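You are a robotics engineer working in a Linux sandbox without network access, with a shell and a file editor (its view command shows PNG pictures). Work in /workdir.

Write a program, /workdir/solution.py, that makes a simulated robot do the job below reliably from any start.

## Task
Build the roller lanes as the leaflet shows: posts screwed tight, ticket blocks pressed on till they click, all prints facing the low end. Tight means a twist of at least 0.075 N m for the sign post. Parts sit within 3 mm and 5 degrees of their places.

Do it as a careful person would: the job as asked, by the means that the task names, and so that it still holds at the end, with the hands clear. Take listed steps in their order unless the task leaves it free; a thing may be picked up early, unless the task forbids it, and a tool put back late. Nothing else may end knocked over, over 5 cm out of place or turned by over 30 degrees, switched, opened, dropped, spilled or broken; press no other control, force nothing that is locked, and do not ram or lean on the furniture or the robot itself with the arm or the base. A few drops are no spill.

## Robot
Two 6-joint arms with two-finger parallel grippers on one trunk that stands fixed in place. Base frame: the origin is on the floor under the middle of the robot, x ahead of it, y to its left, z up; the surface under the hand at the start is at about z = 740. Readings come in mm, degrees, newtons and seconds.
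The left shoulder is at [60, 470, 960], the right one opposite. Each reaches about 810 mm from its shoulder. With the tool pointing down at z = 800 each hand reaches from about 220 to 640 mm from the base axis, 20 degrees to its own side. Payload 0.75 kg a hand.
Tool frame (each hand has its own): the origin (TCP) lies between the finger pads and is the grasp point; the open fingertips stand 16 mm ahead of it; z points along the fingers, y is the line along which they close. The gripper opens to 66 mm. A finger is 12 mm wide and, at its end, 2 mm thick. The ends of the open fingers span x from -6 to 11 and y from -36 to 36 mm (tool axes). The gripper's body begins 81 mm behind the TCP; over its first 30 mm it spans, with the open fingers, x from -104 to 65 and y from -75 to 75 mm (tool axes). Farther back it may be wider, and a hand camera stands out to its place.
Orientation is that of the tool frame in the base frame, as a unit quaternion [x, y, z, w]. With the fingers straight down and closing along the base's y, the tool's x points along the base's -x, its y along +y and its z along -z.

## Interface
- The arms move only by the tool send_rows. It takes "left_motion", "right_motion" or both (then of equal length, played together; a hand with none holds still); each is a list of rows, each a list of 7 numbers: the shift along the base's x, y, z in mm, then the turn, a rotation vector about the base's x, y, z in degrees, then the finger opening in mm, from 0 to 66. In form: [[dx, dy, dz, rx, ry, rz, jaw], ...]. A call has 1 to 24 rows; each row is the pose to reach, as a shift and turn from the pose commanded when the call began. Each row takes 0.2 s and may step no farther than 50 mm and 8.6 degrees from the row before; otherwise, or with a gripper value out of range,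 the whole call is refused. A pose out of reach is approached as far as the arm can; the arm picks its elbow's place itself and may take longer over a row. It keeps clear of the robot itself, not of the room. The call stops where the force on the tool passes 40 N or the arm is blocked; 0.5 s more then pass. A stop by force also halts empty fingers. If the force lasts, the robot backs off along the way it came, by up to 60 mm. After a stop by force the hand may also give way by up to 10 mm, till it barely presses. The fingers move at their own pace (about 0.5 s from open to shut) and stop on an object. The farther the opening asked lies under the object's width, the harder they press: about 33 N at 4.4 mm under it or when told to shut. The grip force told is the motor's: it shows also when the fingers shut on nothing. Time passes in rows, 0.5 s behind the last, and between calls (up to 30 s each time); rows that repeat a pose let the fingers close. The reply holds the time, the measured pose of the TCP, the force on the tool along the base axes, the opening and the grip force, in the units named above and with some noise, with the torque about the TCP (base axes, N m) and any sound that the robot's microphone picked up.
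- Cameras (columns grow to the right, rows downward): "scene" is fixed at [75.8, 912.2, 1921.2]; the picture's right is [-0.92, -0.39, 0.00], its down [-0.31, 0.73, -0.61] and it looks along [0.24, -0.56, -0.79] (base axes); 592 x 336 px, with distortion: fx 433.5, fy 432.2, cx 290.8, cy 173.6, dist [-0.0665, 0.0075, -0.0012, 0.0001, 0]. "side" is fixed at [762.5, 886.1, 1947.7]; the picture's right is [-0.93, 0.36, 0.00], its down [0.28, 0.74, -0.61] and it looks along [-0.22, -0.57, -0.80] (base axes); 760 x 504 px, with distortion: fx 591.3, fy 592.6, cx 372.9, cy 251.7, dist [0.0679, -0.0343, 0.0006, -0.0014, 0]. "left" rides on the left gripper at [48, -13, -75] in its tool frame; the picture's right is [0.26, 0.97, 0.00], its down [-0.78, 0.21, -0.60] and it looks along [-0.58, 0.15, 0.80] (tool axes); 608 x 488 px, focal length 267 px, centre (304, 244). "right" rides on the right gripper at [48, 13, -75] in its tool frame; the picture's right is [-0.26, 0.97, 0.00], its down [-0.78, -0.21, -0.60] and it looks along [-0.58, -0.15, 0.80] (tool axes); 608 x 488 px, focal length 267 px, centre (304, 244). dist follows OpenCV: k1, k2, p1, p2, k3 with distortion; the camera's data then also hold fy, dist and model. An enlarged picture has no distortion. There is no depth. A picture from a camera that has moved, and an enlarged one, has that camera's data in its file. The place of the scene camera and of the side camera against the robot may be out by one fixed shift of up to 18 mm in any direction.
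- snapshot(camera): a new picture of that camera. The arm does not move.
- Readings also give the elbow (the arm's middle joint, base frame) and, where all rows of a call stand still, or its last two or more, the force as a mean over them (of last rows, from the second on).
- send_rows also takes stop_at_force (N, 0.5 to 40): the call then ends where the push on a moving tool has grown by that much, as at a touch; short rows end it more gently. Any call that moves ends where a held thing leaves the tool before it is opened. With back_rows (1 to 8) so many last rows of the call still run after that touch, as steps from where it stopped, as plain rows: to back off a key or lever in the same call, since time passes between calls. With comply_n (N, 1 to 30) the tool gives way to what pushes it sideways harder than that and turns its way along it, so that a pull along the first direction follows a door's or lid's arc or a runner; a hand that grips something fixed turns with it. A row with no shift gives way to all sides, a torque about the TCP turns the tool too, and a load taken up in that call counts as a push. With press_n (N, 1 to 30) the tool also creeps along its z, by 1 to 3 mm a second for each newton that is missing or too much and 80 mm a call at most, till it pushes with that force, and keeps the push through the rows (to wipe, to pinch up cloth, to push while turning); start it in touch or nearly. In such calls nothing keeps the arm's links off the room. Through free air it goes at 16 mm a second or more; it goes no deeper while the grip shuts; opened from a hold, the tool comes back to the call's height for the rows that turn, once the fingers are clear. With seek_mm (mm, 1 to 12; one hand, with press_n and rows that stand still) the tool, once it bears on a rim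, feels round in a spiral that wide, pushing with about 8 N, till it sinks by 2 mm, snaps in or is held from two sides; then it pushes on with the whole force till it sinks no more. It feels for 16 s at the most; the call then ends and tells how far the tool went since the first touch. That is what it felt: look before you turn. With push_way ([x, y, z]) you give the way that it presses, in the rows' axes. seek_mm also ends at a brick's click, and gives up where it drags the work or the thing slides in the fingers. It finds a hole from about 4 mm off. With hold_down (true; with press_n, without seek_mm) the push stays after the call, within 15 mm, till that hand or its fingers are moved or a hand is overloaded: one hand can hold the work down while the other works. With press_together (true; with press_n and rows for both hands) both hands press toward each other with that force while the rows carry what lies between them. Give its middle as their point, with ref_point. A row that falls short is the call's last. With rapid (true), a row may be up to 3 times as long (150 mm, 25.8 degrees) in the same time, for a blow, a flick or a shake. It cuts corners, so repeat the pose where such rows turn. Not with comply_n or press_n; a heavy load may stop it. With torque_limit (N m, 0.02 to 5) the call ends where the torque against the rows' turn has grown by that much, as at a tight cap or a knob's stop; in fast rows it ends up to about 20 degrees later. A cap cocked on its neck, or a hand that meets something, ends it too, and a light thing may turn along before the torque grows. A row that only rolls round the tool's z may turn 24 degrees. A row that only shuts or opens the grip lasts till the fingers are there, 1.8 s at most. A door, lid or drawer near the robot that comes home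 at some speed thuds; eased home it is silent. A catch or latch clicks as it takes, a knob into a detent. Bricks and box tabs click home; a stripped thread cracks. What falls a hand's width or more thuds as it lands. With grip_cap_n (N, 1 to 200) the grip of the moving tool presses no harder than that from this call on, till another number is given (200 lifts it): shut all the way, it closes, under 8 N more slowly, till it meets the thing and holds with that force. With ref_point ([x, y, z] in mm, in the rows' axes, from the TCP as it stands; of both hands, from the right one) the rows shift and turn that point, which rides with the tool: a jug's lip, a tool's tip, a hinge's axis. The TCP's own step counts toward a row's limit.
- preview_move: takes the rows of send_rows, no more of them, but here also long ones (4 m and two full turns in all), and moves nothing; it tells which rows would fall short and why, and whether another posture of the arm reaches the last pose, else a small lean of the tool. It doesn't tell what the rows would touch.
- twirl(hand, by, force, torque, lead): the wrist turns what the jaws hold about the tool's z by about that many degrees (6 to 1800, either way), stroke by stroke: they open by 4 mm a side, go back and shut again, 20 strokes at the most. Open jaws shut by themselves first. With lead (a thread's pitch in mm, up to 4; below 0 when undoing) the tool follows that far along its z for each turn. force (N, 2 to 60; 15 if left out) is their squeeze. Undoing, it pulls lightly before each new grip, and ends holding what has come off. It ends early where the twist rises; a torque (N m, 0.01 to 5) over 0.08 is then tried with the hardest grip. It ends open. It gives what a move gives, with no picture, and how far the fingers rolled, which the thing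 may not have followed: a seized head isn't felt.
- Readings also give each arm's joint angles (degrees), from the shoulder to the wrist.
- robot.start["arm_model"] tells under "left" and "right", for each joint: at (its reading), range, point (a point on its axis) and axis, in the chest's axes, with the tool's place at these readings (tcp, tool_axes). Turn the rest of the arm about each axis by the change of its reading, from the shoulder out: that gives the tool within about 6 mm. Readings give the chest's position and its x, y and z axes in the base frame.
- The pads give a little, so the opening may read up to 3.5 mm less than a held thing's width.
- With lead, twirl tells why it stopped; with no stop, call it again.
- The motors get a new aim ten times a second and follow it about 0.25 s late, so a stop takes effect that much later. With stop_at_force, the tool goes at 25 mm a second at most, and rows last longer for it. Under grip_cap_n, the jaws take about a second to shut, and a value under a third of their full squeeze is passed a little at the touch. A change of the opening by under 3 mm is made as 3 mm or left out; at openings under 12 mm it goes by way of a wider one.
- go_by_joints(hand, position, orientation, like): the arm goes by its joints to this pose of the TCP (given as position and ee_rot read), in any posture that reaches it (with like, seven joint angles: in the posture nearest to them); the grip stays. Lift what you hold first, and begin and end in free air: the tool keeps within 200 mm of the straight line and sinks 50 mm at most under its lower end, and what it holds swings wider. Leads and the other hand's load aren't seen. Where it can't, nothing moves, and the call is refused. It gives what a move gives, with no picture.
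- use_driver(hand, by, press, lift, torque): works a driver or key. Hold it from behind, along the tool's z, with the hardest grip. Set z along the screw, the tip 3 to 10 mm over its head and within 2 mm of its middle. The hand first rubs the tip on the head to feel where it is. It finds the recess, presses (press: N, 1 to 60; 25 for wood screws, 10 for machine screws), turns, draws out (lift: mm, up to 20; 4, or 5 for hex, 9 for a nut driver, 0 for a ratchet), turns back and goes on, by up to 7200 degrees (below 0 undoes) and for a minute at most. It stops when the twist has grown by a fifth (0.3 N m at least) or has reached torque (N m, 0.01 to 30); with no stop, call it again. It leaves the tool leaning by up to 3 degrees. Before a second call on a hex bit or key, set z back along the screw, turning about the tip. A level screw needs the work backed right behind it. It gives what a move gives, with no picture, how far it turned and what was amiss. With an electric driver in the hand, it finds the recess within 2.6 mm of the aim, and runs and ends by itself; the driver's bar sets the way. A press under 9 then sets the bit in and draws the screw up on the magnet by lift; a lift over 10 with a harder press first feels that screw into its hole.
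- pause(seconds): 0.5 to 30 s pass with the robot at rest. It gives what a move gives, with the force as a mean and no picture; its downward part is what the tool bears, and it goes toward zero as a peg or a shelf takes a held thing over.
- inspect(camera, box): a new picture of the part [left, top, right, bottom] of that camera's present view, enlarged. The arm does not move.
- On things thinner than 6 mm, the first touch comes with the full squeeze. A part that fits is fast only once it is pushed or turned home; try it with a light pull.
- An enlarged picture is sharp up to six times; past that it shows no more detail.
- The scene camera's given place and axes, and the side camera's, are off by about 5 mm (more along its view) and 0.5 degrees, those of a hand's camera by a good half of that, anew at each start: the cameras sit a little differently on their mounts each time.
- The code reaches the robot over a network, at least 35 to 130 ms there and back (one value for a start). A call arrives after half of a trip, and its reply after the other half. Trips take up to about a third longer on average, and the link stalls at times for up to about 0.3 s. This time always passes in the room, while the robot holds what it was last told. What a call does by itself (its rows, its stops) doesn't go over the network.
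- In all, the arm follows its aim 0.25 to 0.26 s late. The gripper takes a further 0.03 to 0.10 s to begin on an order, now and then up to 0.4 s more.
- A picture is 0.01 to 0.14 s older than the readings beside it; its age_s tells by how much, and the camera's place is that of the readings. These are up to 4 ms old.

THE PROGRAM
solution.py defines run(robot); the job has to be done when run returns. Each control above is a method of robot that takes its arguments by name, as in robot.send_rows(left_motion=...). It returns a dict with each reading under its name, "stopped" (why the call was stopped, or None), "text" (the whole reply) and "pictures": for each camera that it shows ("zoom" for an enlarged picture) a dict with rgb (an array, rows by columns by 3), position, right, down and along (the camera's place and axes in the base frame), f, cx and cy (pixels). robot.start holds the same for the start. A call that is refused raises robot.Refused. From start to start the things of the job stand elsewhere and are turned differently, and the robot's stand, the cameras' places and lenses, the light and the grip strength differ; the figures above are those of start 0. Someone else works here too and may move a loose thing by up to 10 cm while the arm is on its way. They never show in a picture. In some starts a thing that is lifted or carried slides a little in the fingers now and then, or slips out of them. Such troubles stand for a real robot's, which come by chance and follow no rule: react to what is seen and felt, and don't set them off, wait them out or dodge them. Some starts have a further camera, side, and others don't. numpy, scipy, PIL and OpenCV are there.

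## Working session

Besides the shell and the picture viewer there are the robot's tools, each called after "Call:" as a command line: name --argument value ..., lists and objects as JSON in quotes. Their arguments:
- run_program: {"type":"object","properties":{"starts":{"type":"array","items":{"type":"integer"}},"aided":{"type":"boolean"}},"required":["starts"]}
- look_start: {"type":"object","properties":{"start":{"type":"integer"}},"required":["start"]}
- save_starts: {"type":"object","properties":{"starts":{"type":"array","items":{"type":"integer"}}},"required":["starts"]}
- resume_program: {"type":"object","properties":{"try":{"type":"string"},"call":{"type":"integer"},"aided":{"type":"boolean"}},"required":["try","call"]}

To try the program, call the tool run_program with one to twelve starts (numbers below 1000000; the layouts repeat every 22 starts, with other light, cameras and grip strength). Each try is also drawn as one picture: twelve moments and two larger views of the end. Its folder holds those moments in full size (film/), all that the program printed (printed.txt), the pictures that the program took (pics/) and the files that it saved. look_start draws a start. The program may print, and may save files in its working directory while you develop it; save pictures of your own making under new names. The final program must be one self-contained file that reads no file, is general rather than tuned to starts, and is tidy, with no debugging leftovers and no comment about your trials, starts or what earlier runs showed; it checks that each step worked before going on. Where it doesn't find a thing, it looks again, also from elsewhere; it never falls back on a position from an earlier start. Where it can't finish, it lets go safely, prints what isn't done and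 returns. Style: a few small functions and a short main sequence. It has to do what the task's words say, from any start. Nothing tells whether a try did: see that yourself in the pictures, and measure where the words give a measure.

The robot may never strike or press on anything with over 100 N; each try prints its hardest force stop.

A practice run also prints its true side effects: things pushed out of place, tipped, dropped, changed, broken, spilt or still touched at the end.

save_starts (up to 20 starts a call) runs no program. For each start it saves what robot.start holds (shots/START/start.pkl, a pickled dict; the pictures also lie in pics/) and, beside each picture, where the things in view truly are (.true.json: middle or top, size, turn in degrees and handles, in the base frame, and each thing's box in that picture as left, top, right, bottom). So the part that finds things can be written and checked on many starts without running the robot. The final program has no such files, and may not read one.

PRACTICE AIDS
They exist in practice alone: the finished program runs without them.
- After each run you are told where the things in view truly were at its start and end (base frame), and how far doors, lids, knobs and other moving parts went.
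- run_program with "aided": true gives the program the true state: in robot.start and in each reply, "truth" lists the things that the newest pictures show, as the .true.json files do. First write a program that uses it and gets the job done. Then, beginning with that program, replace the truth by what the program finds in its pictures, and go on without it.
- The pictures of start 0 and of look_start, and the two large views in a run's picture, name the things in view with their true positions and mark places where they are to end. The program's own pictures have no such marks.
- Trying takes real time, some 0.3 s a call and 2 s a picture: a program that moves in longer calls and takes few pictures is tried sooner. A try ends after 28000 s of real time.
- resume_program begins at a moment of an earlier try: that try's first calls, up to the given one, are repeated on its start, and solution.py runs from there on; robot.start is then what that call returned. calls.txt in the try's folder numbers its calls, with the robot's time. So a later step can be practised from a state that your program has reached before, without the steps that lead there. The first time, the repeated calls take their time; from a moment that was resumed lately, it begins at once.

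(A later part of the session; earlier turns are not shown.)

```bash
cd /workdir; cat src/l_fasten.py src/m_main.py
```

```text
# ---------------------------------------------------------------- fastening

def hover(bench, arm, tool, by):
    """Goes over a pose near the deck and gives how the deck is shifted as seen from there."""
    deck = bench.one("deck")
    before = deck.place
    bench.park(bench.other(arm))
    arm.grip(66)
    bench.go(arm, raised(arm, backed(tool, 15), by))
    return sight_fixture(bench, snap(arm), deck) @ inverse(before)


def press_home(bench, block):
    """Presses a ticket block down with the finger tips, harder and harder, till it clicks."""
    relief = bench.relief()
    for arm, tool, tip in pokes(bench.arms, carry(block.place, 32 * Z)):
        if relief.admits(shifted(tool, 3 * UP), 0):
            break
    else:
        raise Trouble("no hand can press on the %s" % block.kind.name)
    tool, arm.snapped = hover(bench, arm, tool, 40) @ tool, False
    arm.grip(0)
    lower(arm, tool, tip, 7)
    with suppress(Trouble):
        for force in range(9, 34, 3):
            if not arm.snapped:
                arm.press(-force * UP, tip)
                state(arm, "  press %d %s" % (force, arm.miss(tool, tip)))
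    arm.relax()
    block.fast = arm.snapped
    withdraw(arm)


def strokes(arm, post, relief):
    """The runs of tool poses in which an arm can turn a post clockwise, with their costs."""
    for tilt in range(-50, 51, 10):
        tools = post.place @ spins(-Z, 8) @ pose((0, 0, 72), (180, 0, 0)) @ pose(by=tilt * Y) @ pose((-2.5, 0, -6))
        rolls, costs = arm.joints(tools)[:, 5], strain(arm, tools)
        smooth = abs(rolls - np.roll(rolls, 1)) < 30
        good = smooth & [cost < 3 and relief.admits(tool, 30) for cost, tool in zip(costs, tools)]
        for first in range(len(tools)):
            run = (first + np.arange(np.cumprod(np.roll(good, -first))[:22].sum())) % len(tools)
            if len(run) > 4:
                yield costs[run].mean() + 20 / len(run), arm, tools[run]


def screw(bench, post):
    """Turns a post down its stud, stroke by stroke, till the twist says that it is tight."""
    relief = bench.relief(post)
    options = [stroke for arm in bench.arms for stroke in strokes(arm, post, relief)]
    if not options:
        raise Trouble("no hand can turn the post")
    _, arm, stroke = min(options, key=lambda option: option[0])
    say("stroke", arm.side, len(stroke), angle(stroke[0, :3, 2], -UP))
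    count, twists, lead = len(stroke), [], np.zeros(6)
    stroke = hover(bench, arm, stroke[count // 2], 55) @ stroke
    path, strokes_per_turn = arm.joints(stroke), 45 / (count - 1)
    arm.grip(34)
    arm.line(stroke[count // 2], pace=10)
    arm.follow(path[count // 2:])
    back, forth = np.reshape(arm.aims([*path[::-1], *path] * 2)[2 * count:], (2, count, 6))
    push = [arm.effort(q, -2 * UP, (0, 0, 0)) for q in path]
    for _ in range(round(9 * strokes_per_turn)):
        arm.send(back + lead)
        lead += 0.6 * (path[0] - arm.offsets - arm.read)
        start = arm.miss(stroke[0]) #dev
        if length(arm.miss(stroke[0]) * [1, 1, 0.4]) > 2:
            say("  empty", start)
            arm.send(forth + lead)
            continue
        arm.grip(0)
        arm.send(forth + lead + push)
        if not 11 < arm.width < 17 or length(arm.miss(stroke[-1])) > 9:
            raise Trouble("the fingers are not true on the post")
        twists.append(arm.reply[arm.side + "_torque"][2])
        state(arm, "  stroke %d %s %s" % (8 * len(twists) * (count - 1), start, arm.miss(stroke[-1])))
        arm.grip(34)
        turns = len(twists) / strokes_per_turn
        if turns > 7 or turns > 3.6 and np.median(twists[-3:]) > np.median(twists[:round(2 * strokes_per_turn)]) + 0.07:
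            post.fast = True
            break
    withdraw(arm)
    check_seat(bench, arm, post)


FASTENINGS = {"post": screw, "yellow block": press_home, "orange block": press_home}


# ---------------------------------------------------------------- moving the deck

DECK_GYRATION = 110


def working_poses(bench):
    """For each open seat the tool poses, in the deck's frame, that can fill it when its turn comes, and their costs."""
    deck = bench.one("deck")
    built = [deck]
    for kind, seat, there in bench.seats(deck):
        if not there:
            relief = Relief(built, TABLE)
            ks = [k for k, tool in enumerate(deck.place @ seat @ kind.grips)
                  if tool[2, 2] < -0.4 and relief.admits(tool, kind.opening(k, 7)) and kind.fits(k)]
            yield seat @ kind.grips[ks], kind.costs[ks], kind.entry + 15
        built.append(Thing(kind, seat, deck))


def sweep(start, end):
    return filled(cells(np.vstack([carry(where, DECK.solids[0]) for where in (start, end)])))


def best_spot(bench):
    """The pose near its own in which the deck's hardest seat is easiest to fill and far parts have room."""
    deck = bench.one("deck")
    here, poses = deck.place, list(working_poses(bench))
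    standing = heights(bench.all("mat") + bench.all("holder"), bench.ground) > TABLE
    blocked = grown(np.uint8(standing | (bench.table == 0)), 5) * (1 - sweep(here, here))
    far = [thing for thing in bench.loose() if length((thing.middle - bench.nearer(thing).shoulder)[:2]) > 660]

    def hardest(where):
        gaps = [DECK.distance(carry(inverse(where) @ thing.place, thing.shape.cloud)).min() for thing in far]
        seats = [min((strain(arm, shifted(where, 6 * X) @ tools, lift) + costs).min() for arm in bench.arms)
                 for tools, costs, lift in poses]
        return max([*seats, 6 - min(gaps, default=60) / 10])

    best, askance = (hardest(here) - 2, here), (yaw_of(here) + 45) % 90 - 45
    for step in sorted(itertools.product(range(-130, -20, 6), range(-96, 97, 12), (0, -askance)), key=length):
        there, toll = shifted(here @ flat(0, 0, 0, step[2]), (*step[:2], 0)), length(step) / 80
        if toll + 1 < best[0] and not (blocked * sweep(here, there)).any():
            best = min(best, (hardest(there) + toll, there), key=lambda spot: spot[0])
    say("spot", hardest(here), best[0], step_of(here), step_of(best[1]))
    return best[1]


def take_hold(bench, peg, part, by):
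    """Pinches a peg of the deck or the part on it, if possible with the jaws closing along the pull; gives the arm."""
    deck = bench.one("deck")
    relief = Relief([thing for thing in bench.lying() if thing is not (part or deck)], bench.ground)
    if part:
        ks = [k for k in np.flatnonzero(part.kind.costs == 0) if part.kind.fits(k)]
        tools, width = part.place @ part.kind.grips[ks], part.kind.widths[0]
    else:
        foot, width = carry(deck.place, peg), 8
        tools = np.array([tiptoe(foot + turn(toward * UP) @ (-2, 0, 2), toward + flip, lean, toward)[0]
                          for toward in range(0, 360, 15) for flip in (0, 180) for lean in (15, 25, 35, 45)])
    costs = [strain(arm, tools, 40) + strain(arm, pose(by) @ tools) + 2 * abs(tools[:, 1, 1]) for arm in bench.arms]
    for side, n in cheapest(np.array(costs), 2 * DEAR):
        if all(relief.admits(tool, width + 16) for tool in (tools[n], backed(tools[n], 50))):
            arm = bench.arms[side]
            close_on(arm, hover(bench, arm, backed(tools[n], 35), 20) @ tools[n], width + 16, width, "deck")
            return arm
    raise Trouble("no hand can take hold of the deck")


def dragged(deck, peg, by):
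    """Where the deck comes to lie when a peg is drawn along the table: it trails like a cart."""
    for _ in range(4):
        lever = deck[:3, :3] @ peg
        swing = np.degrees(np.cross(lever, by / 4) / (DECK_GYRATION ** 2 + lever @ lever))
        deck = shifted(about(carry(deck, peg), swing) @ deck, by / 4)
    return deck


def astray(deck, goal):
    return length(carry(deck - goal, DECK.solids[0])).mean()


def pull_deck(bench, goal):
    """Draws the deck a hand's width toward a pose, by the near peg that suits this best."""
    deck, pull = bench.one("deck"), np.zeros(3)
    stage = between(deck.place, goal, 1 / np.ceil(astray(deck.place, goal) / 45))
    pegs = [(seat[:3, 3], part) for kind, seat, part in bench.seats(deck)
            if kind.name in FASTENINGS and (not part or part.fast)]
    pegs = sorted(pegs, key=lambda peg: carry(deck.place, peg[0])[0])[:2]
    (peg, part), by = min(itertools.product(pegs, lattice((48, 48, 0), (25, 25, 1))),
                          key=lambda way: astray(dragged(deck.place, way[0][0], way[1]), stage))
    arm = take_hold(bench, peg, part, by)
    start = arm.tool
    for share in (0.25, 0.5, 0.75, 1, 1, 1, 1, 1):
        tool = shifted(start, share * by)
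        if length(arm.miss(tool)[:2]) > 3:
            arm.line(tool, 5, pull)
            pull += 0.4 * arm.miss(tool) * [1, 1, 0]
            state(arm, "  pull %s %s" % (arm.miss(tool), pull))
    arm.relax()
    deck.local = dragged(deck.place, peg, -arm.miss(start) * [1, 1, 0])
    arm.grip(arm.width + 17)
    arm.line(backed(arm.tool, 50), pace=10)
    arm.grip(66)
    arm.line(raised(arm, arm.tool, 70))
    sight_fixture(bench, snap(arm), deck)
    say("  pulled", peg, by, step_of(deck.place), astray(deck.place, goal))


def hemmed_in(bench, thing):
    """Whether a loose part would be hard to take once the unit stands."""
    deck = bench.one("deck")
    unit_parts = [Thing(kind, seat, deck) for kind, seat, _ in bench.seats(deck) if kind.name != "header"]
    relief = Relief(unit_parts + [other for other in bench.things if not other.kind.entry], bench.ground)
    takes = [Takes(arm, thing, relief, True) for arm in bench.arms]
    return not any(take.grip(n, k) for take in takes for n, k in cheapest(take.costs, 2.5))


def make_room(bench, needed):
    """Clears away stray parts that aren't needed next, and brings the deck and the loose parts within easy reach."""
    for thing in bench.loose():
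        if thing.stray and thing.kind is not needed:
            move_aside(bench, thing)
    if any(thing.stray for thing in bench.things):
        return
    deck, goal = bench.one("deck"), best_spot(bench)
    way = grown(sweep(deck.place, goal) * (1 - grown(sweep(deck.place, deck.place), 4)), 24)
    for thing in bench.loose():
        if (way * (heights([thing]) > TABLE)).any():
            move_aside(bench, thing, avoid=way)
    for _ in range(5):
        if astray(deck.place, goal) > 14:
            pull_deck(bench, goal)
    for thing in sorted(bench.loose(), key=lambda thing: thing.middle[0]):
        if hemmed_in(bench, thing):
            move_aside(bench, thing)


# ---------------------------------------------------------------- the job

ATTEMPTS = 16


def stand_back(bench):
    """Frees both hands from whatever they were doing; only a part from the holder that is needed next stays held."""
    for arm in sorted(bench.arms, key=lambda arm: bool(bench.held(arm))):
        with suppress(Trouble):
            arm.mishaps.append(arm.tool)
            arm.relax()
            if bench.held(arm) and arm.width < 1.2:
                bench.forget(bench.held(arm))
            if bench.held(arm):
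                arm.line(raised(arm, arm.tool, 40), pace=6)
            elif length(arm.miss(arm.home)) > 30:
                arm.grip(min(arm.width + 12, 66) if arm.jaw == 0 else arm.jaw)
                withdraw(arm)
    for arm in bench.arms:
        thing = bench.held(arm)
        needed = thing and thing.kind.name in SEATS["holder"] and thing.kind is undone(bench)[0][0]
        if thing and not (needed and bench.troubles < 2):
            get_rid_of(bench, thing)
        bench.park(arm)
        arm.grip(0 if bench.held(arm) else 66)


def look_over(bench):
    """Finds out anew where everything is; the first time the arms are calibrated as well."""
    if bench.things:
        stand_back(bench)
    else:
        for arm in bench.arms:
            snap(arm)
            arm.swing(arm.home)
    views = overview(bench)
    for arm in bench.arms:
        balance(arm, views)
    if not bench.things:
        learn_arms(bench, views)
    find_missing(bench, views, take_stock(bench, views))
    checkpoint(bench, "stock")


def undone(bench):
    """The steps of the leaflet that are still open: the kind of part, its seat and the part if it is in there."""
    return [(kind, seat, part) for kind, seat, part in bench.seats(bench.one("deck"))
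            if not part or (kind.name in FASTENINGS and not part.fast)]


def build(bench):
    if undone(bench) and not any(map(bench.held, bench.arms)):
        make_room(bench, undone(bench)[0][0])
        checkpoint(bench, "deck")
    while steps := undone(bench):
        kind, seat, part = steps[0]
        if part:
            FASTENINGS[kind.name](bench, part)
        else:
            install(bench, kind, seat)
        if part and not part.fast:
            raise Trouble("the %s isn't fast" % kind.name)
        bench.troubles = 0
        checkpoint(bench, kind.name)
    for arm in bench.arms:
        bench.park(arm)


def give_up(bench):
    """Lays down what is held, takes the hands away and tells what is left to do."""
    with suppress(Exception):
        stand_back(bench)
    steps = undone(bench) if bench.all("deck") else []
    words = [("fasten " if part else "set ") + kind.name for kind, _, part in steps]
    print("Not done:", ", ".join(words) or ("taking the hands away" if bench.all("deck") else "the whole job"))


def run(robot):
    bench = Bench(robot)
    for _ in range(ATTEMPTS):
        try:
            look_over(bench)
            return build(bench)
        except Exception as trouble:
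            print("Trouble:", trouble)
            bench.troubles += 1
        if bench.troubles == len(HEADINGS):
            break
    give_up(bench)
```

```bash
cd /workdir; cat src/j_bench.py
```

```text
# ---------------------------------------------------------------- knowing the table

SEATS = {"holder": {"rail": [flat(x, 0, 0) for x in (0, 50, 100)], "post": [flat(x, 40, 0) for x in (160, 215)],
                    "stop": [flat(185, y, -12) for y in (-35, -85)]},
         "deck": {"post": [flat(x, STUD_LINE, 0) for x in LANES], "rail": [flat(x, 0, 0) for x in RAIL_LINES],
                  "roller": [flat(x, *axle) for axle in AXLES for x in LANES],
                  "yellow block": [flat(LANES[0], PIN_LINE, 0)], "orange block": [flat(LANES[1], PIN_LINE, 0)],
                  "stop": [flat(x, STOP_LINE, 6) for x in LANES], "header": [flat(0, STUD_LINE, 100)]}}
COUNTS = {"deck": 1, "mat": 1, "holder": 1, "yellow block": 1, "orange block": 1, "header": 1, "roller": 8,
          "rail": 3, "post": 2, "stop": 2}
SURVEY = [(270, 430, 0), (420, 430, 0), (500, 420, 22), (480, 150, 22), (410, 160, 0), (270, 150, 0)]
HEADINGS = (0, 0, 20, -20, 10)


class Bench:
    """The two arms and all that is known of the table."""

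    def __init__(self, robot):
        self.robot, self.arms = robot, [Arm(robot, "left"), Arm(robot, "right")]
        self.things, self.lost, self.ground, self.table, self.troubles = [], {}, TABLE, None, 0

    def other(self, arm):
        return self.arms[arm is self.arms[0]]

    def nearer(self, thing):
        return min(self.arms, key=lambda arm: length(arm.shoulder - thing.middle))

    def all(self, name):
        return [thing for thing in self.things if thing.kind.name == name]

    def one(self, name):
        for thing in self.all(name):
            return thing
        raise Trouble("the %s is not to be seen" % name)

    def seats(self, fixture):
        """A fixture's seats in the leaflet's order, the far ones of a step first: kind, seat and what is in it."""
        for name, seats in SEATS[fixture.kind.name].items():
            parts = [thing for thing in self.all(name) if thing.fixture is fixture]
            for seat in sorted(seats, key=lambda seat: -(fixture.place @ seat)[0, 3]):
                there = (part for part in parts if abs(part.local - seat)[:3, 3].max() < 1)
                yield KINDS[name], seat, next(there, None)

    def forget(self, thing):
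        self.things.remove(thing)
        self.lost[thing.kind.name] = thing.middle

    def held(self, arm):
        return next((thing for thing in self.things if thing.fixture is arm), None)

    def lying(self, *without):
        return [thing for thing in self.things if thing not in without and thing.fixture not in (*self.arms, *without)]

    def loose(self):
        return [thing for thing in self.things if thing.kind.entry and not thing.fixture]

    def relief(self, *without):
        return Relief(self.lying(*without), self.ground)

    def hiders(self, near, *without):
        return [(thing.shape, thing.place) for thing in self.lying(*without) if length(thing.middle - near) < 200]

    def whole(self, fixture, *without):
        """A fixture's shape with all that sits in it."""
        return sum((thing.shape.at(thing.local) for thing in self.things
                    if thing.fixture is fixture and thing not in without), fixture.shape)

    def bulk(self, arm):
        """Points on a hand and on what it holds, in the tool frame."""
        loads = [carry(thing.local, thing.shape.cloud[::2]) for thing in self.things if thing.fixture is arm]
        return np.vstack([fingers(round(arm.width)).cloud[::3], PALM_POINTS, *loads])

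    def go(self, arm, goal):
        other = self.other(arm)
        aloft = [(thing.shape, thing.place) for thing in self.things if thing.fixture is other]
        aloft.append((hand(round(other.width)), other.tool))
        travel(arm, goal, Relief(self.lying(), self.ground, aloft), self.bulk(arm))

    def park(self, arm):
        if length(arm.miss(arm.home)) > 30:
            self.go(arm, arm.home)


def snap(arm, part=None):
    reply = arm.robot.inspect(camera=arm.side, box=list(part)) if part else arm.robot.snapshot(camera=arm.side)
    return View(arm, reply["pictures"]["zoom" if part else arm.side])


def level(where, z):
    return flat(*where[:2, 3], z, yaw_of(where))


def viewpoint(arm, target, heading, lean, toward, distance):
    """A tool pose whose camera sees a target over the finger tips."""
    tool = pointing((0, 0, 0), heading, lean, toward)
    return shifted(tool, target - tool[:3, :3] @ (arm.lens[:3, 3] + distance * unit([-0.32, 0.08 * arm.sign, 1])))


def tour(bench, poses):
    """Pictures from some poses for each arm, while the other one keeps away."""
    views = []
    for arm in bench.arms:
        bench.park(bench.other(arm))
        for tool in poses(arm):
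            bench.go(arm, tool)
            views.append(snap(arm).behind(bench.held(arm)))
    return views


def overview(bench):
    """Pictures of the whole table, from other headings when a trouble persists."""
    heading = HEADINGS[bench.troubles]
    return tour(bench, lambda arm: [raised(arm, pointing((x, arm.sign * y, 1090), heading, lean), 0)
                                    for x, y, lean in SURVEY])


def table_in(views):
    """The cells that show wood, and those of the whole table top."""
    wood = mosaic(views, ["wood"], TABLE) > 0.5
    return wood, filled(np.argwhere(patches(wood, 14, 16000))[:, ::-1])


def round_about(arm, deck):
    """Ten unlike poses from which an arm's camera sees the deck."""
    draws = np.random.default_rng(2).uniform((-50, -50, -200, 0, -110, 230), (50, 50, 70, 35, 20, 400), (1500, 6))
    tools = (viewpoint(arm, deck[:3, 3] + (x, y, 0), arm.sign * heading, lean, arm.sign * toward, distance)
             for x, y, heading, lean, toward, distance in draws)
    tools = (tool for tool in tools if tool[2, 3] > 930 and tool[0, 3] < 600 and arm.spare(tool) > 8)
    return sorted(itertools.islice(tools, 10), key=lambda tool: arm.joints(tool)[5])


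def learn_arms(bench, views):
    """Calibrates both arms on the deck, which some first views show."""
    outline = carry(KINDS["deck"].rests[0], DECK.cloud)
    deck = level(best_cover(mosaic(views, KINDS["deck"].colours, DECK_TOP) * table_in(views)[1], outline)[1], DECK_TOP)
    views, free = tour(bench, lambda arm: round_about(arm, deck)), (20, 20, 20, 5, 5, 5)
    for steps in (flat_lattice(48, 29, 8, 5), flat_lattice(12, 9, 2, 3)):
        fits = [best_fit([view], DECK, deck, [steps], free, reaches=(16, 10, 6, 4, 3, 2, 2)) for view in views]
        turned = [Fit([view], DECK, fit.place @ flat(0, 0, 0, 180), free, (4, 3, 2)) for view, fit in zip(views, fits)]
        say("  flip", sum(fit.count for fit in fits), sum(fit.count for fit in turned), np.array([fit.share for fit in fits]))
        if sum(fit.count for fit in turned) > sum(fit.count for fit in fits):
            fits, deck = turned, deck @ flat(0, 0, 0, 180)
        sights = [sight_of(view, fit) for view, fit in zip(views, fits) if fit.share > 0.6]
        if min(sum(view.arm is arm for view, _, _ in sights) for arm in bench.arms) < 3:
            raise Trouble("the deck is not to be seen")
        deck = calibrate(bench.arms, sights, deck)


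def take_stock(bench, views):
    """Finds the fixtures, the loose parts and, as rising ground, whatever else stands on the table.

    It gives the finds that are in doubt.
    """
    wood, bench.table = table_in(views)
    free, ground, doubtful = bench.table, heights([]), []
    bench.things = [thing for thing in bench.things if thing.fixture or thing.kind.name in ("deck", "holder")]
    for name, count in COUNTS.items():
        kind, known = KINDS[name], bench.all(name)
        if name == "yellow block":
            strange = patches(free * ~wood * (grown(ground, 10) == TABLE), 60, 20000)
            bench.ground = TABLE + 2 * CELL * cv2.distanceTransform(strange, cv2.DIST_L2, 3)
            free = bench.table * (1 - grown(strange, 6))
        if name in ("deck", "holder"):
            find_fixture(bench, views, kind, free * (ground == TABLE))
        elif count > len(known):
            taken = heights([thing for thing in bench.lying() if thing.kind.name != "mat"]) > TABLE
            hiders = [(thing.shape, thing.place) for thing in bench.lying()]
            for score, place in locate(views, kind, kind.shape, count - len(known), free * ~taken, ground, hiders):
                (doubtful if score < SURE and kind.entry else bench.things).append(Thing(kind, place))
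        if name in ("deck", "mat", "holder"):
            ground = heights(bench.all(name), ground)
    return doubtful


def find_fixture(bench, views, kind, free):
    if not bench.all(kind.name):
        bench.things.append(Thing(kind, np.eye(4)))
        if kind.name == "holder":
            bench.things += [Thing(part, seat, bench.things[-1]) for part, seat, _ in bench.seats(bench.things[-1])]
    fixture = bench.one(kind.name)
    places = locate(views, kind, bench.whole(fixture), 1, free, heights([]), ())
    if not places:
        raise Trouble("the %s is not to be seen" % kind.name)
    fixture.local = level(places[0][1], DECK_TOP if kind.name == "deck" else HOLDER_TOP)


def find_stray(bench, views, kind, doubtful, near):
    """Looks for a missing part among doubtful finds, in the empty seats and on top of the things near by."""
    things, free = bench.lying(), bench.table * (grown(bench.ground, 30) == TABLE) * near
    hiders = [(thing.shape, thing.place) for thing in things]
    homes = [Thing(kind, seat, fixture) for fixture in map(bench.one, SEATS)
             for part, seat, there in bench.seats(fixture) if part is kind and not there]
    homes += [thing for thing in doubtful if thing.kind is kind and thing not in things]
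    found = [make_out(views, kind, [thing.place], hiders) for thing in homes]
    for _ in range(2):
        if guesses := hunt(views, kind, things, free):
            found.append(make_out(views, kind, guesses, hiders))
            things.append(Thing(kind, found[-1][1]))
    score, place = max(found, key=lambda find: find[0], default=(0, np.eye(4)))
    say("  stray", kind.name, "%.2f" % score, carry(place, kind.middle), np.array([score for score, _ in found]))
    show(sorted(views, key=lambda view: len(view.samples(kind.shape, place, hiders)[0]))[-2:], [(kind.shape, place)], hiders)
    if score > LIKELY - 0.04 * max(bench.troubles - 1, 0):
        seated = (home for home in homes if kind.sits(place, home.place))
        bench.things.append(next(seated, Thing(kind, place, stray=True)))


def find_missing(bench, views, doubtful):
    """Looks for missing parts from all sides: first round where they were last seen, then everywhere."""
    for name, count in COUNTS.items():
        if KINDS[name].entry and count > len(bench.all(name)):
            lost = bench.lost.get(name) if bench.troubles < 3 else None
            spot = flat(*(bench.one("deck").middle if lost is None else lost)[:2], DECK_TOP)
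            more = tour(bench, lambda arm: [raised(arm, tool, 70) for tool in round_about(arm, spot)[::2]])
            near = lost is None or length((GRID - lost)[..., :2]) < 220
            for _ in range(count - len(bench.all(name))):
                find_stray(bench, views + more, KINDS[name], doubtful, near)


def wider_view(bench, view, shape, place):
    """A picture from a pose near by that shows more of a shape; the hand comes back after it."""
    arm, here, trial = view.arm, view.tool, copy(view)

    def worth(tool):
        trial.read = arm.joints(tool) - arm.offsets
        shown = min(len(trial.samples(shape, place)[0]), 450)
        return shown - length((tool - here)[:3, 3]) / 2 - 4 * length(turn_of(tool @ inverse(here)))

    tools = [shifted(here, step[:3] + 80 * UP) @ pose(by=step[3] * Y)
             for step in lattice((80, 80, 25, 20), (3, 3, 2, 3))]
    relief, bulk = bench.relief(), bench.bulk(arm)
    tools = [tool for tool in tools if arm.spare(tool) > 3 and relief.room(carry(tool, bulk)) > 25]
    bench.go(arm, max(tools, key=worth, default=here))
    view = snap(arm).behind(bench.held(arm))
    bench.go(arm, here)
    return view


def sight_fixture(bench, view, fixture):
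    """A fixture's pose as a hand's camera shows it, which cancels the arm's own error there."""
    shape, views = bench.whole(fixture), [view.behind(bench.held(view.arm))]
    if len(views[0].samples(shape, fixture.place)[0]) < 220:
        views.insert(0, wider_view(bench, views[0], shape, fixture.place))
    lattices = flat_lattice(9, 9, 2, 3), flat_lattice(21, 17, 7, 9)
    fit = best_fit(views, shape, fixture.place, lattices, (2, 2, 2, 0.6, 0.6, 0.8))
    say("  fixture", fixture.kind.name, len(views), "%.2f" % fit.share, fit.count, step_of(inverse(fixture.place) @ fit.place))
    show(views, [(shape, fit.place)])
    if fit.share < 0.4:
        raise Trouble("the %s is not where it was" % fixture.kind.name)
    if len(views) > 1:
        fit = Fit(views[1:], shape, fit.place, (1, 1, 1, 0.05, 0.05, 0.05))
    fixture.local = level(fit.place, fixture.local[2, 3])
    return fit.place


def sight_part(views, thing, hiders, spread=(4, 4, 2.5, 1.5, 1.5, 4)):
    """The pose of a loose part, or of one in the other hand."""
    guess = flat(*thing.middle, yaw_of(thing.place))
    shape = thing.shape.at(inverse(guess) @ thing.place)
    fit = best_fit(views, shape, guess, [flat_lattice(10, 11, 8, 5)], spread, hiders, (8, 5, 3, 2, 2))
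    say("  part", thing.kind.name, "%.2f" % fit.share, fit.count, step_of(inverse(guess) @ fit.place))
    show(views, [(shape, fit.place)], hiders)
    if fit.share < 0.5:
        raise Trouble("the %s is not where it was" % thing.kind.name)
    return fit.place @ inverse(guess) @ thing.place


def side_view(bench, thing):
    """A picture of a held part from the other hand, and the pose of the hand that showed it; both hands come back."""
    arm, other, here = thing.fixture, bench.other(thing.fixture), thing.fixture.tool
    bench.park(other)
    other.grip(66)
    bench.go(arm, pointing((370, 30 * arm.sign, 1000), 0))
    bench.go(other, viewpoint(other, thing.middle, 80 * arm.sign, 50, 80 * arm.sign, 260))
    view, there = snap(other), arm.tool
    bench.park(other)
    bench.go(arm, here)
    return view, there


def fit_held(views, shape, tool, hiders=()):
    """The fingers centre a part, but it can slide along the pads and swing."""
    spread = 3, 0.6, 3, 0.8, 4, 0.8
    fit = best_fit(views, shape, tool, [lattice((10, 0, 8, 0, 14, 0), (17, 1, 9, 1, 23, 1))], spread, hiders)
    return challenge(views, shape, fit, lattice((18, 0, 16, 0, 42, 0), (25, 1, 23, 1, 43, 1)), spread, hiders)


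def sight_held(bench, views, thing):
    """Finds where a part really sits in the fingers; in doubt the other hand has a look as well."""
    if views[0].width < 1.2:
        raise Trouble("the %s has slipped out" % thing.kind.name)
    thing.local = stepped(np.eye(4), step_of(thing.local @ thing.grip) * [1, 0, 1, 0, 1, 0]) @ inverse(thing.grip)
    shape, tool = thing.shape.at(thing.local), views[0].tool
    fit = side = fit_held(views, shape, tool)
    say("  held", thing.kind.name, "%.2f" % fit.share, fit.count, step_of(inverse(tool) @ fit.place))
    show(views, [(shape, fit.place)])
    if fit.share < DOUBTFUL:
        view, there = side_view(bench, thing)
        side = fit_held([view], shape, there, [(hand(round(views[0].width)), there)])
        say("  side", thing.kind.name, "%.2f" % side.share, side.count, step_of(inverse(there) @ side.place))
        show([view], [(shape, side.place)], [(hand(round(views[0].width)), there)])
        if side.share > 0.6:
            steps = lattice((4, 0, 4, 0, 0, 0), (9, 1, 9, 1, 1, 1))
            fit = best_fit(views, shape, tool @ inverse(there) @ side.place, [steps], (2, 0.6, 2, 0.8, 1, 0.8))
            say("  both", thing.kind.name, "%.2f" % fit.share, fit.count, step_of(inverse(tool) @ fit.place))
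    if max(fit.share, side.share - 0.2) < 0.4:
        raise Trouble("the %s can't be made out in the hand" % thing.kind.name)
    thing.local = inverse(tool) @ fit.place @ thing.local


def examine(bench, thing):
    """Reads from close by which way round a printed part lies."""
    kind, relief, looks = thing.kind, bench.relief(), []
    pairs, scores = list(zip(kind.marks[::2], kind.marks[1::2])), 0
    for arm, heading, lean, toward in itertools.product(bench.arms, range(0, 360, 30), (0, 20, 40), range(0, 360, 45)):
        tool = viewpoint(arm, thing.middle, heading, lean, toward, 230)
        square = min(max(facing(tool @ arm.lens, thing.place, mark) for mark in pair) for pair in pairs)
        if square > 0.35 and arm.spare(tool) > 6 and relief.admits(tool, 66, 25):
            looks.append((min(square, 0.65) - strain(arm, tool) / 20, arm, tool))
    for _, arm, tool in sorted(looks, key=lambda look: -look[0])[:40:min(len(looks) // 4 + 1, 10)]:
        bench.park(bench.other(arm))
        arm.grip(66)
        bench.go(arm, tool)
        pixel = carry(inverse(arm.lens) @ inverse(arm.tool), thing.middle)[:2] * 267 / 220 + (304, 244)
        half = 30 + 1.2 * length(kind.shape.cloud - kind.middle).max()
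        view = snap(arm, np.clip([pixel - half, pixel + half], 0, (608, 488)).astype(int).ravel().tolist())
        place = sight_part([view], thing, bench.hiders(thing.middle, thing))
        pivot = np.mean([mark[0] for mark in kind.marks[:2]], 0)
        twins = [place @ about(pivot, by) for by in (0 * Z, 180 * Z, 180 * X, 180 * Y)[:2 * len(pairs)]]
        scores += np.array([marks_agree(view, kind, twin) for twin in twins])
        say("  marks", np.array(scores))
        if max(scores) > max(len(pairs) - 0.5, sorted(scores)[-2] + 1):
            thing.local, thing.examined = twins[np.argmax(scores)], True
            return
    raise Trouble("the print of the %s can't be made out" % kind.name)
```

```bash
cd /workdir; cat src/i_plan.py; cat dev/common.py
```

```text
# ---------------------------------------------------------------- planning

Grip = namedtuple("Grip", "arm k nudge opening")
DEAR = 7.0
NUDGES = np.array(list(itertools.product((0, -15, 15, -30, 30, -45, 45),
                                         (0, -8, 8, -20, 20, -32, 32, -44, 44, -54, 54))))


def strain(arm, tools, lift=0.0):
    """What tool poses cost an arm: leaning, the ends of its range and mishaps count; out of reach is endless."""
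    lean, costs = angle(tools[..., :3, 2], -UP), np.full(tools.shape[:-2], np.inf)
    near = (lean < 75) & (arm.stretch(tools) < REACH)
    if near.any():
        spare = np.minimum(arm.spare(tools[near]), arm.spare(pose(lift * UP) @ tools[near]) + 3)
        far = (arm.stretch(tools[near]) - 560).clip(0)
        costs[near] = np.where(spare > 3, (lean[near] / 40) ** 2 + (far / 40) ** 2 + 6 / spare.clip(1), np.inf)
    for mishap in arm.mishaps:
        off = abs(tools - mishap)[..., :3, :]
        costs += 2.5 * (length(off[..., 3]) < 90) * (off[..., :3].max((-2, -1)) < 0.3)
    return costs


def cheapest(costs, limit=DEAR):
    """The indices of an array's entries under a limit, the least first."""
    under = np.argwhere(costs < limit)
    return [tuple(index) for index in under[np.argsort(costs[costs < limit], kind="stable")]]


def raised(arm, tool, by):
    """A pose higher up, drawn in toward the shoulder as far as the reach needs it."""
    tool = shifted(tool, by * UP)
    inward = unit((arm.shoulder - tool[:3, 3]) * [1, 1, 0])
    while arm.stretch(tool) > REACH - 2 and length((arm.shoulder - tool[:3, 3])[:2]) > 200:
        tool = shifted(tool, 2 * inward)
    return tool


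def askew(kind, place, k, nudge):
    """The tool poses of some grips, turned about the point held: round the upright, and rolled across the jaws."""
    tools, points = place @ kind.grips[k], carry(place, kind.points[k])
    tools[..., :3, 3] -= points
    tools[..., :3, :] = turn(nudge[0] * UP) @ turn(nudge[1] * unit(np.cross(tools[..., :3, 1], UP))) @ tools[..., :3, :]
    tools[..., :3, 3] += points
    return tools


class Takes:
    """The ways for an arm to take a part. A loose part may be met askew, as the closing fingers swing it into line."""

    def __init__(self, arm, thing, relief, nudged):
        self.arm, self.thing, self.relief = arm, thing, relief
        kind, place = thing.kind, thing.place
        self.nudges = NUDGES if nudged and not thing.fixture else NUDGES[:1]
        self.costs = np.full((len(self.nudges), len(kind.grips)), np.inf)
        axes = place[2, :3] @ kind.grips[:, :3, :3]
        ks = np.flatnonzero((axes[:, 2] < -0.2) & (abs(axes[:, 1]) < 0.6))
        for costs, nudge in zip(self.costs, self.nudges):
            costs[ks] = strain(arm, askew(kind, place, ks, nudge), 10) + kind.costs[ks] + length(nudge) / 20

    def grip(self, n, k):
        """This way as a grip, or None where the hand has no room."""
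        kind, place, nudge = self.thing.kind, self.thing.place, self.nudges[n]
        tool, slant = askew(kind, place, k, nudge), 0.6 * abs(nudge[0]) + 0.4 * abs(nudge[1]) * (kind.name != "roller")
        for play, least in ((12, -2.5), (5, -3)) if n else ((12, 0.5),):
            opening = kind.opening(k, play + round(slant))
            if (self.relief.admits(tool, opening, least) and self.relief.admits(backed(tool, 20), opening)
                    and kind.fits(k) and (not n or self.swings(tool, opening, k, nudge))):
                return Grip(self.arm, k, nudge, opening)

    def swings(self, tool, opening, k, nudge):
        """Whether the fingers get round the part as it lies, and it has room to swing into line."""
        kind, place = self.thing.kind, self.thing.place
        swung = carry(askew(kind, place, k, nudge * [1, 0]) @ inverse(kind.grips[k]), kind.shape.cloud)
        return (self.relief.room(swung[swung[:, 2] > TABLE + 12], 2) > -8
                and apart(hand(opening), tool, kind.shape, place) > 1.4)


class Sets:
    """What it costs an arm to set a part down, in each grip, at the best of some places."""

    def __init__(self, arm, kind, places, relief):
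        self.arm, self.kind, self.places, self.relief = arm, kind, places, relief
        self.costs = strain(arm, places[:, None] @ kind.grips, kind.entry + 15) + kind.costs
        self.least, self.tried = self.costs.min(0, initial=np.inf), set()

    def cost(self, k):
        while (n := self.costs[:, k].argmin(), k) not in self.tried and self.costs[n, k] < DEAR:
            self.tried.add((n, k))
            tool, opening = self.places[n] @ self.kind.grips[k], self.kind.opening(k, 7)
            free = self.relief.admits(tool, opening) and self.kind.fits(k)
            self.costs[n, k] += 0.7 * (not self.relief.admits(tool, opening, 3, 4)) if free else np.inf
        self.least[k] = self.costs[n, k] if self.costs[n, k] < DEAR else np.inf
        return self.least[k]


class Relay:
    """What it costs an arm to hand a part on to the arm that sets it down, in each grip."""

    def __init__(self, arm, onward):
        self.arm, self.kind, self.onward, self.relief = arm, onward.kind, onward, onward.relief
        self.least, self.known = self.kind.costs + onward.least.min() + 2.5, {}

    def cost(self, k):
        kind = self.kind
        if kind.likeness[k] not in self.known and len(self.known) < 100 and kind.fits(k):
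            cost, _, _ = meeting(self.arm, inverse(kind.grips[k]), kind.widths[k], self.onward, 3, 7)
            self.known[kind.likeness[k]] = cost + 2
        return self.known.get(kind.likeness[k], np.inf)


@lru_cache(maxsize=2)
def offers(arm):
    """Tool poses in which an arm can hold a part out to the other one, and their costs."""
    tools = np.array([pointing((x, arm.sign * 15, 985), heading, lean, -arm.sign * toward) for x in (330, 400)
                      for heading in range(0, 360, 20) for lean in (15, 35, 55, 72) for toward in range(0, 181, 30)])
    spare = np.minimum(arm.spare(tools), arm.spare(tools @ pose((0, 0, -60))))
    return tools[spare > 8], 6 / spare[spare > 8]


def meeting(giver, hold, width, onward, tries=15, clear=5):
    """The best way to pass a held part to the other hand: its cost, the giver's pose and the taker's grip."""
    taker, kind, (tools, costs), best = onward.arm, onward.kind, offers(giver), (np.inf, None, None)
    takings = hold @ kind.grips
    splay = angle(takings[:, :3, 2], Z)
    elsewhere = length(carry(hold, kind.points) - (2.5, 0, 8)) > 2 * clear
    awkward = np.where(elsewhere & (splay > 55), ((splay - 100) / 60) ** 2, np.inf)
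    for k, in cheapest(awkward + onward.least, 2 * DEAR)[:600]:
        if awkward[k] + onward.least[k] > best[0] or not tries:
            break
        room = apart(hand(round(width)), np.eye(4), hand(kind.opening(k)), takings[k])
        if room > clear and apart(hand(round(width)), np.eye(4), hand(66), backed(takings[k], 55)) > clear + 2:
            spare = np.minimum(taker.spare(tools @ takings[k]), taker.spare(tools @ backed(takings[k], 70)))
            gap = giver.sign * (tools @ [0, 0, -HAND, 1] - tools @ takings[k] @ [0, 0, -HAND, 1])[:, 1]
            total = np.where((spare > 8) & (gap > 170), costs + 6 / spare.clip(1) + 60 / gap.clip(1), np.inf)
            total += awkward[k]
            free = (n for n, in cheapest(total) if onward.relief.admits(tools[n], width, 30)
                    and onward.relief.admits(tools[n] @ takings[k], 66, 30))
            n = next(free, None)
            cost = np.inf if n is None else total[n] + onward.cost(k) + max(7 - room, 0)
            tries -= cost < np.inf
            if cost < best[0]:
                best = cost, tools[n], k
    return best


def plan(take, onward, limit):
    """The cost and the grip of the cheapest way under a limit to take a part and pass it on, or set it down."""
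    best, floor = (limit, None), take.costs + onward.least
    for n, k in cheapest(floor, limit):
        if floor[n, k] > best[0] - 0.3:
            break
        grip = take.grip(n, k) if take.costs[n, k] + onward.least[k] < best[0] else None
        if grip and take.costs[n, k] + onward.cost(k) < best[0]:
            best = take.costs[n, k] + onward.cost(k), grip
    return best


def tiptoe(point, heading, lean, toward):
    """A tool pose that has the lowest corner of the shut finger tips at a point, and that corner."""
    tool, tips = pointing(point, heading, lean, toward), corners((-4, 10), (-2, 2), [17])
    tip = np.average(tips, 0, np.exp(-2 * tips @ tool[2, :3]))
    return tool @ pose(-tip), tip


def pokes(arms, point, push=0 * X):
    """The ways to touch a point with the shut finger tips and go on by a push, the easiest first: arm, tool and tip."""
    ways = itertools.product(range(0, 360, 30), range(0, 61, 10), range(0, 360, 20))
    tools, tips = map(np.array, zip(*(tiptoe(point, *way) for way in ways)))
    costs = [np.maximum(strain(arm, tools, 20), strain(arm, pose(push) @ tools)) for arm in arms]
    return [(arms[side], tools[n], tips[n]) for side, n in cheapest(np.array(costs))]


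def shoves(thing, tops):
    """Starting points and pushes that bring a part out from among other things, the most useful first."""
    cloud, found = carry(thing.place, thing.shape.cloud), []
    walls, steps = [grown(tops, margin) for margin in (0, 24)], np.arange(0, 71, 5)[:, None, None]
    for way in turn(np.arange(0, 360, 10)[:, None] * UP) @ X:
        hit, hemmed = ((under(wall, cloud + steps * way) > cloud[:, 2] + 5).mean(1) for wall in walls)
        run = np.cumprod(hit < hit[0] + 0.04).sum() - 1
        ahead, aside = (cloud - thing.middle) @ way, abs((cloud - thing.middle) @ np.cross(way, UP))
        rear = (aside < 16) & (ahead < ahead[aside < 16].min(initial=0) + 8)
        if run > 4 and rear.any():
            start = cloud[rear].mean(0) - 14 * way
            start[2] = max(cloud[rear, 2].max() - 14, under(walls[0], start + steps[:run + 3] * way).max() + 4)
            found += [(hemmed[run] - run / 100, start, (5 * run + 8) * way)] * int(start[2] < cloud[rear, 2].max() - 4)
    return [way[1:] for way in sorted(found, key=lambda way: way[0])]


def travel(arm, goal, relief, points):
    """Swings an arm to a pose so that some points of the tool pass over or round whatever is in between."""
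    ends = np.array([arm.tool, goal])
    rooms = np.array([relief.room(carry(tool, points)) for tool in ends])

    def clear(tool, climb, most):
        return relief.room(carry(tool, points)) > min(most, *(rooms - 4 + climb * length((ends - tool)[:, :3, 3])))

    asides = [(0, up) for up in range(0, 300, 50)] + [(90, 0), (90, 90)]
    detours = sorted(itertools.product(asides, repeat=2), key=np.sum)
    for care, detour in itertools.product(((0.5, 28), (0.2, 28), (0, 28), (0, 8)), detours):
        marks = [raised(arm, backed(tool, by), up) for tool, (by, up) in zip(ends, detour) if by or up]
        joints = arm.joints(np.array([arm.tool, *marks, goal]))
        path = np.vstack([np.linspace(a, b, 8 + int(abs(b - a).max() / 3)) for a, b in zip(joints, joints[1:])])
        if all(arm.spare(mark) > 0 for mark in marks) and all(clear(arm.forward(q), *care) for q in path):
            if care[0] < 0.5: say("  low way", care)
            return arm.swing(*marks, goal)
    raise Trouble("no free way for the %s hand" % arm.side)
import pickle, time, os, traceback
np.set_printoptions(precision=2, suppress=True, linewidth=200)
LOG=[]
out=open('out.txt','w')
CALLS=[0]; T0=time.time()
def say(*a): print(*a,file=out,flush=True)
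def slim(r): return {a:b for a,b in r.items() if a not in('pictures','truth','arm_model')}
def state(A,tag=''):
    r=A.reply; say(tag,'F',A.force,'M',r[A.side+'_torque'],'w',A.width,r[A.side+'_grasp_force'],r['stopped'] or '',words(r))
def words(r):
    return ' | '.join(l for l in r['text'].split('\n') if not l.startswith(('left_','right_','chest','truth','clock','stopped: None','right joints allow','left joints allow')))[:400]
SHOWN=[0]; LIMIT=[8]; BENCH=[None]
def show(views,things,hiders=()):
    ims=[]
    for view in views:
        im=(255*(view.rgb[:,:,::-1]/255.)**.75).astype(np.uint8)
        for shape,where in things:
            P,D=view.samples(shape,where,hiders,6)
            for u in view.pixels(carry(inverse(view.camera)@where,P)): cv2.circle(im,(int(u[0]*16),int(u[1]*16)),12,(0,0,255),-1,cv2.LINE_AA,4)
        ims.append(cv2.resize(im,(im.shape[1]*488//im.shape[0],488)))
    LOG.append(dict(kind='show',n=SHOWN[0]+1,places=[w for _,w in things]))
    SHOWN[0]+=1; cv2.imwrite('s%03d.jpg'%SHOWN[0],np.hstack(ims)); say('    [s%03d]'%SHOWN[0])
_snap=snap
def snap(A,box=None,tag=''):
    v=_snap(A,box)
    LOG.append(dict(kind='pic',side=A.side,read=A.read.copy(),width=A.width,tag=tag,n=SHOWN[0]+1,pic=dict(rgb=cv2.imencode('.jpg',v.rgb,[1,97])[1],f=v.focal,cx=v.centre[0]+.5,cy=v.centre[1]+.5,**dict(zip(('right','down','along','position'),(A.forward(A.read)@pose(A.mounts[-1][:3],A.mounts[-1][3:]))[:3].T))))); return v
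START=os.getcwd().split('start')[-1]
class Spy:
    def __init__(s,robot): s.robot=robot; s.start=robot.start; s.Refused=robot.Refused; s.last=robot.start
    def __getattr__(s,name):
        def call(**k):
            CALLS[0]+=1; r=s.last=getattr(s.robot,name)(**k); w=words(r)
            if name=='send_rows' and w: say('    <%d>'%CALLS[0],w)
            return r
        return call
NAMES={'post':'sign post','rail':'side rail','roller':'roller','stop':'front stop','header':'header sign','yellow block':'block','orange block':'block'}
def audit(B,tag):
    if 'truth' not in B.robot.start or not B.things: return
    T=B.robot.snapshot(camera='scene')['truth']; D=[t for t in T if t['name']=='lane deck']
    if not D: return say('  AUDIT no deck')
    d=B.one('deck').place; yaw=D[0]['yaw']; d2=flat(*D[0]['centre'][:2],DECK_TOP,yaw)
    say('  AUDIT deck',step_of(inverse(d)@d2),[(t['name'],carry(inverse(d2),t['centre']).round().tolist(),(t['yaw']-yaw+90)%360-90,t['tilt']) for t in T if NAMES.get(tag,'?') in t['name'] and abs(carry(inverse(d2),t['centre'])[:2]).max()<145])
def census(B):
    if 'truth' not in B.robot.start or not B.things: return
    T=B.robot.snapshot(camera='scene')['truth']; d=inverse(B.one('deck').place); odd=[]
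    for t in T:
        own=[x for x in B.things if NAMES.get(x.kind.name,'?') in t['name'] and x.kind.entry]
        if own and (m:=min(length(x.middle-t['centre']) for x in own))>14: odd.append('%s %d,%d,%d (deck %d,%d,%d) yaw %d tilt %d off %d'%(t['name'],*t['centre'],*carry(d,t['centre']),t['yaw'],t['tilt'],m))
    say('  CENSUS',len(T),odd); LOG.append(dict(kind='truth',n=SHOWN[0]+1,truth=T))
def checkpoint(B,tag=''):
    robot=B.robot
    audit(B,tag) if tag not in('stock','deck') else census(B)
    if 'clock' not in robot.last: robot.pause(seconds=0.5)
    say('== call',CALLS[0],'clock',robot.last['clock'],'real %.0f'%(time.time()-T0),tag); keep=[(A.reply,) for A in B.arms]
    B.robot=None
    for A in B.arms: A.robot=None; A.reply=None
    things=B.things; index=lambda f:None if f is None else f.side if isinstance(f,Arm) else things.index(f)
    d=dict(calls=CALLS[0],arms=[dict(A.__dict__) for A in B.arms],bench={k:v for k,v in B.__dict__.items() if k not in('arms','things')},things=[(t.kind.name,index(t.fixture),{k:v for k,v in t.__dict__.items() if k not in('kind','shape','fixture')}) for t in things])
    pickle.dump(d,open('/workdir/tmp/ck/%s_%.2f.pkl'%(START,robot.last['clock']),'wb')); pickle.dump(d,open('ck%04d.pkl'%CALLS[0],'wb'))
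    B.robot=robot
    for A,(r,) in zip(B.arms,keep): A.robot=robot; A.reply=r
def save(B,name):
    things=B.things; index=lambda f:None if f is None else f.side if isinstance(f,Arm) else things.index(f)
    pickle.dump(dict(calls=CALLS[0],arms=[{k:v for k,v in A.__dict__.items() if k not in('robot','reply')} for A in B.arms],bench={k:v for k,v in B.__dict__.items() if k not in('arms','things','robot')},things=[(t.kind.name,index(t.fixture),{k:v for k,v in t.__dict__.items() if k not in('kind','shape','fixture')}) for t in things]),open(name,'wb'))
_find_stray=find_stray
def find_stray(B,*a):
    save(B,'stray%03d.pkl'%(SHOWN[0]+1)); return _find_stray(B,*a)
def restore(B,d):
    for A,own in zip(B.arms,d['arms']): A.__dict__.update({k:v for k,v in own.items() if k not in('robot','reply')})
    B.__dict__.update({k:v for k,v in d['bench'].items() if k!='robot'}); B.things=[Thing(KINDS[n],None) for n,_,_ in d['things']]
    for t,(_,f,own) in zip(B.things,d['things']): t.__dict__.update(own); t.fixture=None if f is None else B.arms[f=='right'] if isinstance(f,str) else B.things[f]
    CALLS[0]=d['calls']
def setup(robot):
    B=Bench(robot); name='/workdir/tmp/ck/%s_%.2f.pkl'%(START,robot.start['clock'])
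    if robot.start['clock']>0: restore(B,pickle.load(open(name,'rb'))); return B
    look_over(B); return B
def main(robot):
    B=Bench(robot); fresh=robot.start['clock']>0
    if fresh: restore(B,pickle.load(open('/workdir/tmp/ck/%s_%.2f.pkl'%(START,robot.start['clock']),'rb')))
    total=0; BENCH[0]=B
    while B.troubles<4 and total<LIMIT[0]:
        try:
            if not fresh: look_over(B)
            fresh=False; build(B); say('DONE troubles',total); print('DONE',total); return
        except (Trouble,robot.Refused) as t:
            say('TROUBLE',t,[(f.name,f.lineno) for f in traceback.extract_tb(t.__traceback__)][1:]); B.troubles+=1; total+=1; fresh=False
            for A in B.arms: show([snap(A)],[])
            census(B); save(B,'tr%04d.pkl'%CALLS[0])
    give_up(B); say('GAVE UP'); print('GAVE UP')
_take=Arm.take
def take(self,reply):
    _take(self,reply)
    if hasattr(self,'aim'): LOG.append(dict(kind='take',side=self.side,aim=self.aim.copy(),read=self.read.copy(),r=slim(reply),call=CALLS[0]))
Arm.take=take
def run(robot):
    try: main(Spy(robot))
    except Exception: say(traceback.format_exc()); print(traceback.format_exc()[-300:])
    finally: pickle.dump(LOG,open('log.pkl','wb'))
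def peek(A,name):
    if 'truth' in A.robot.start:
        T=A.robot.snapshot(camera='scene')['truth']; say('      TRUE',[(t['centre'],t['yaw'],t['tilt']) for t in T if t['name']==name])
```

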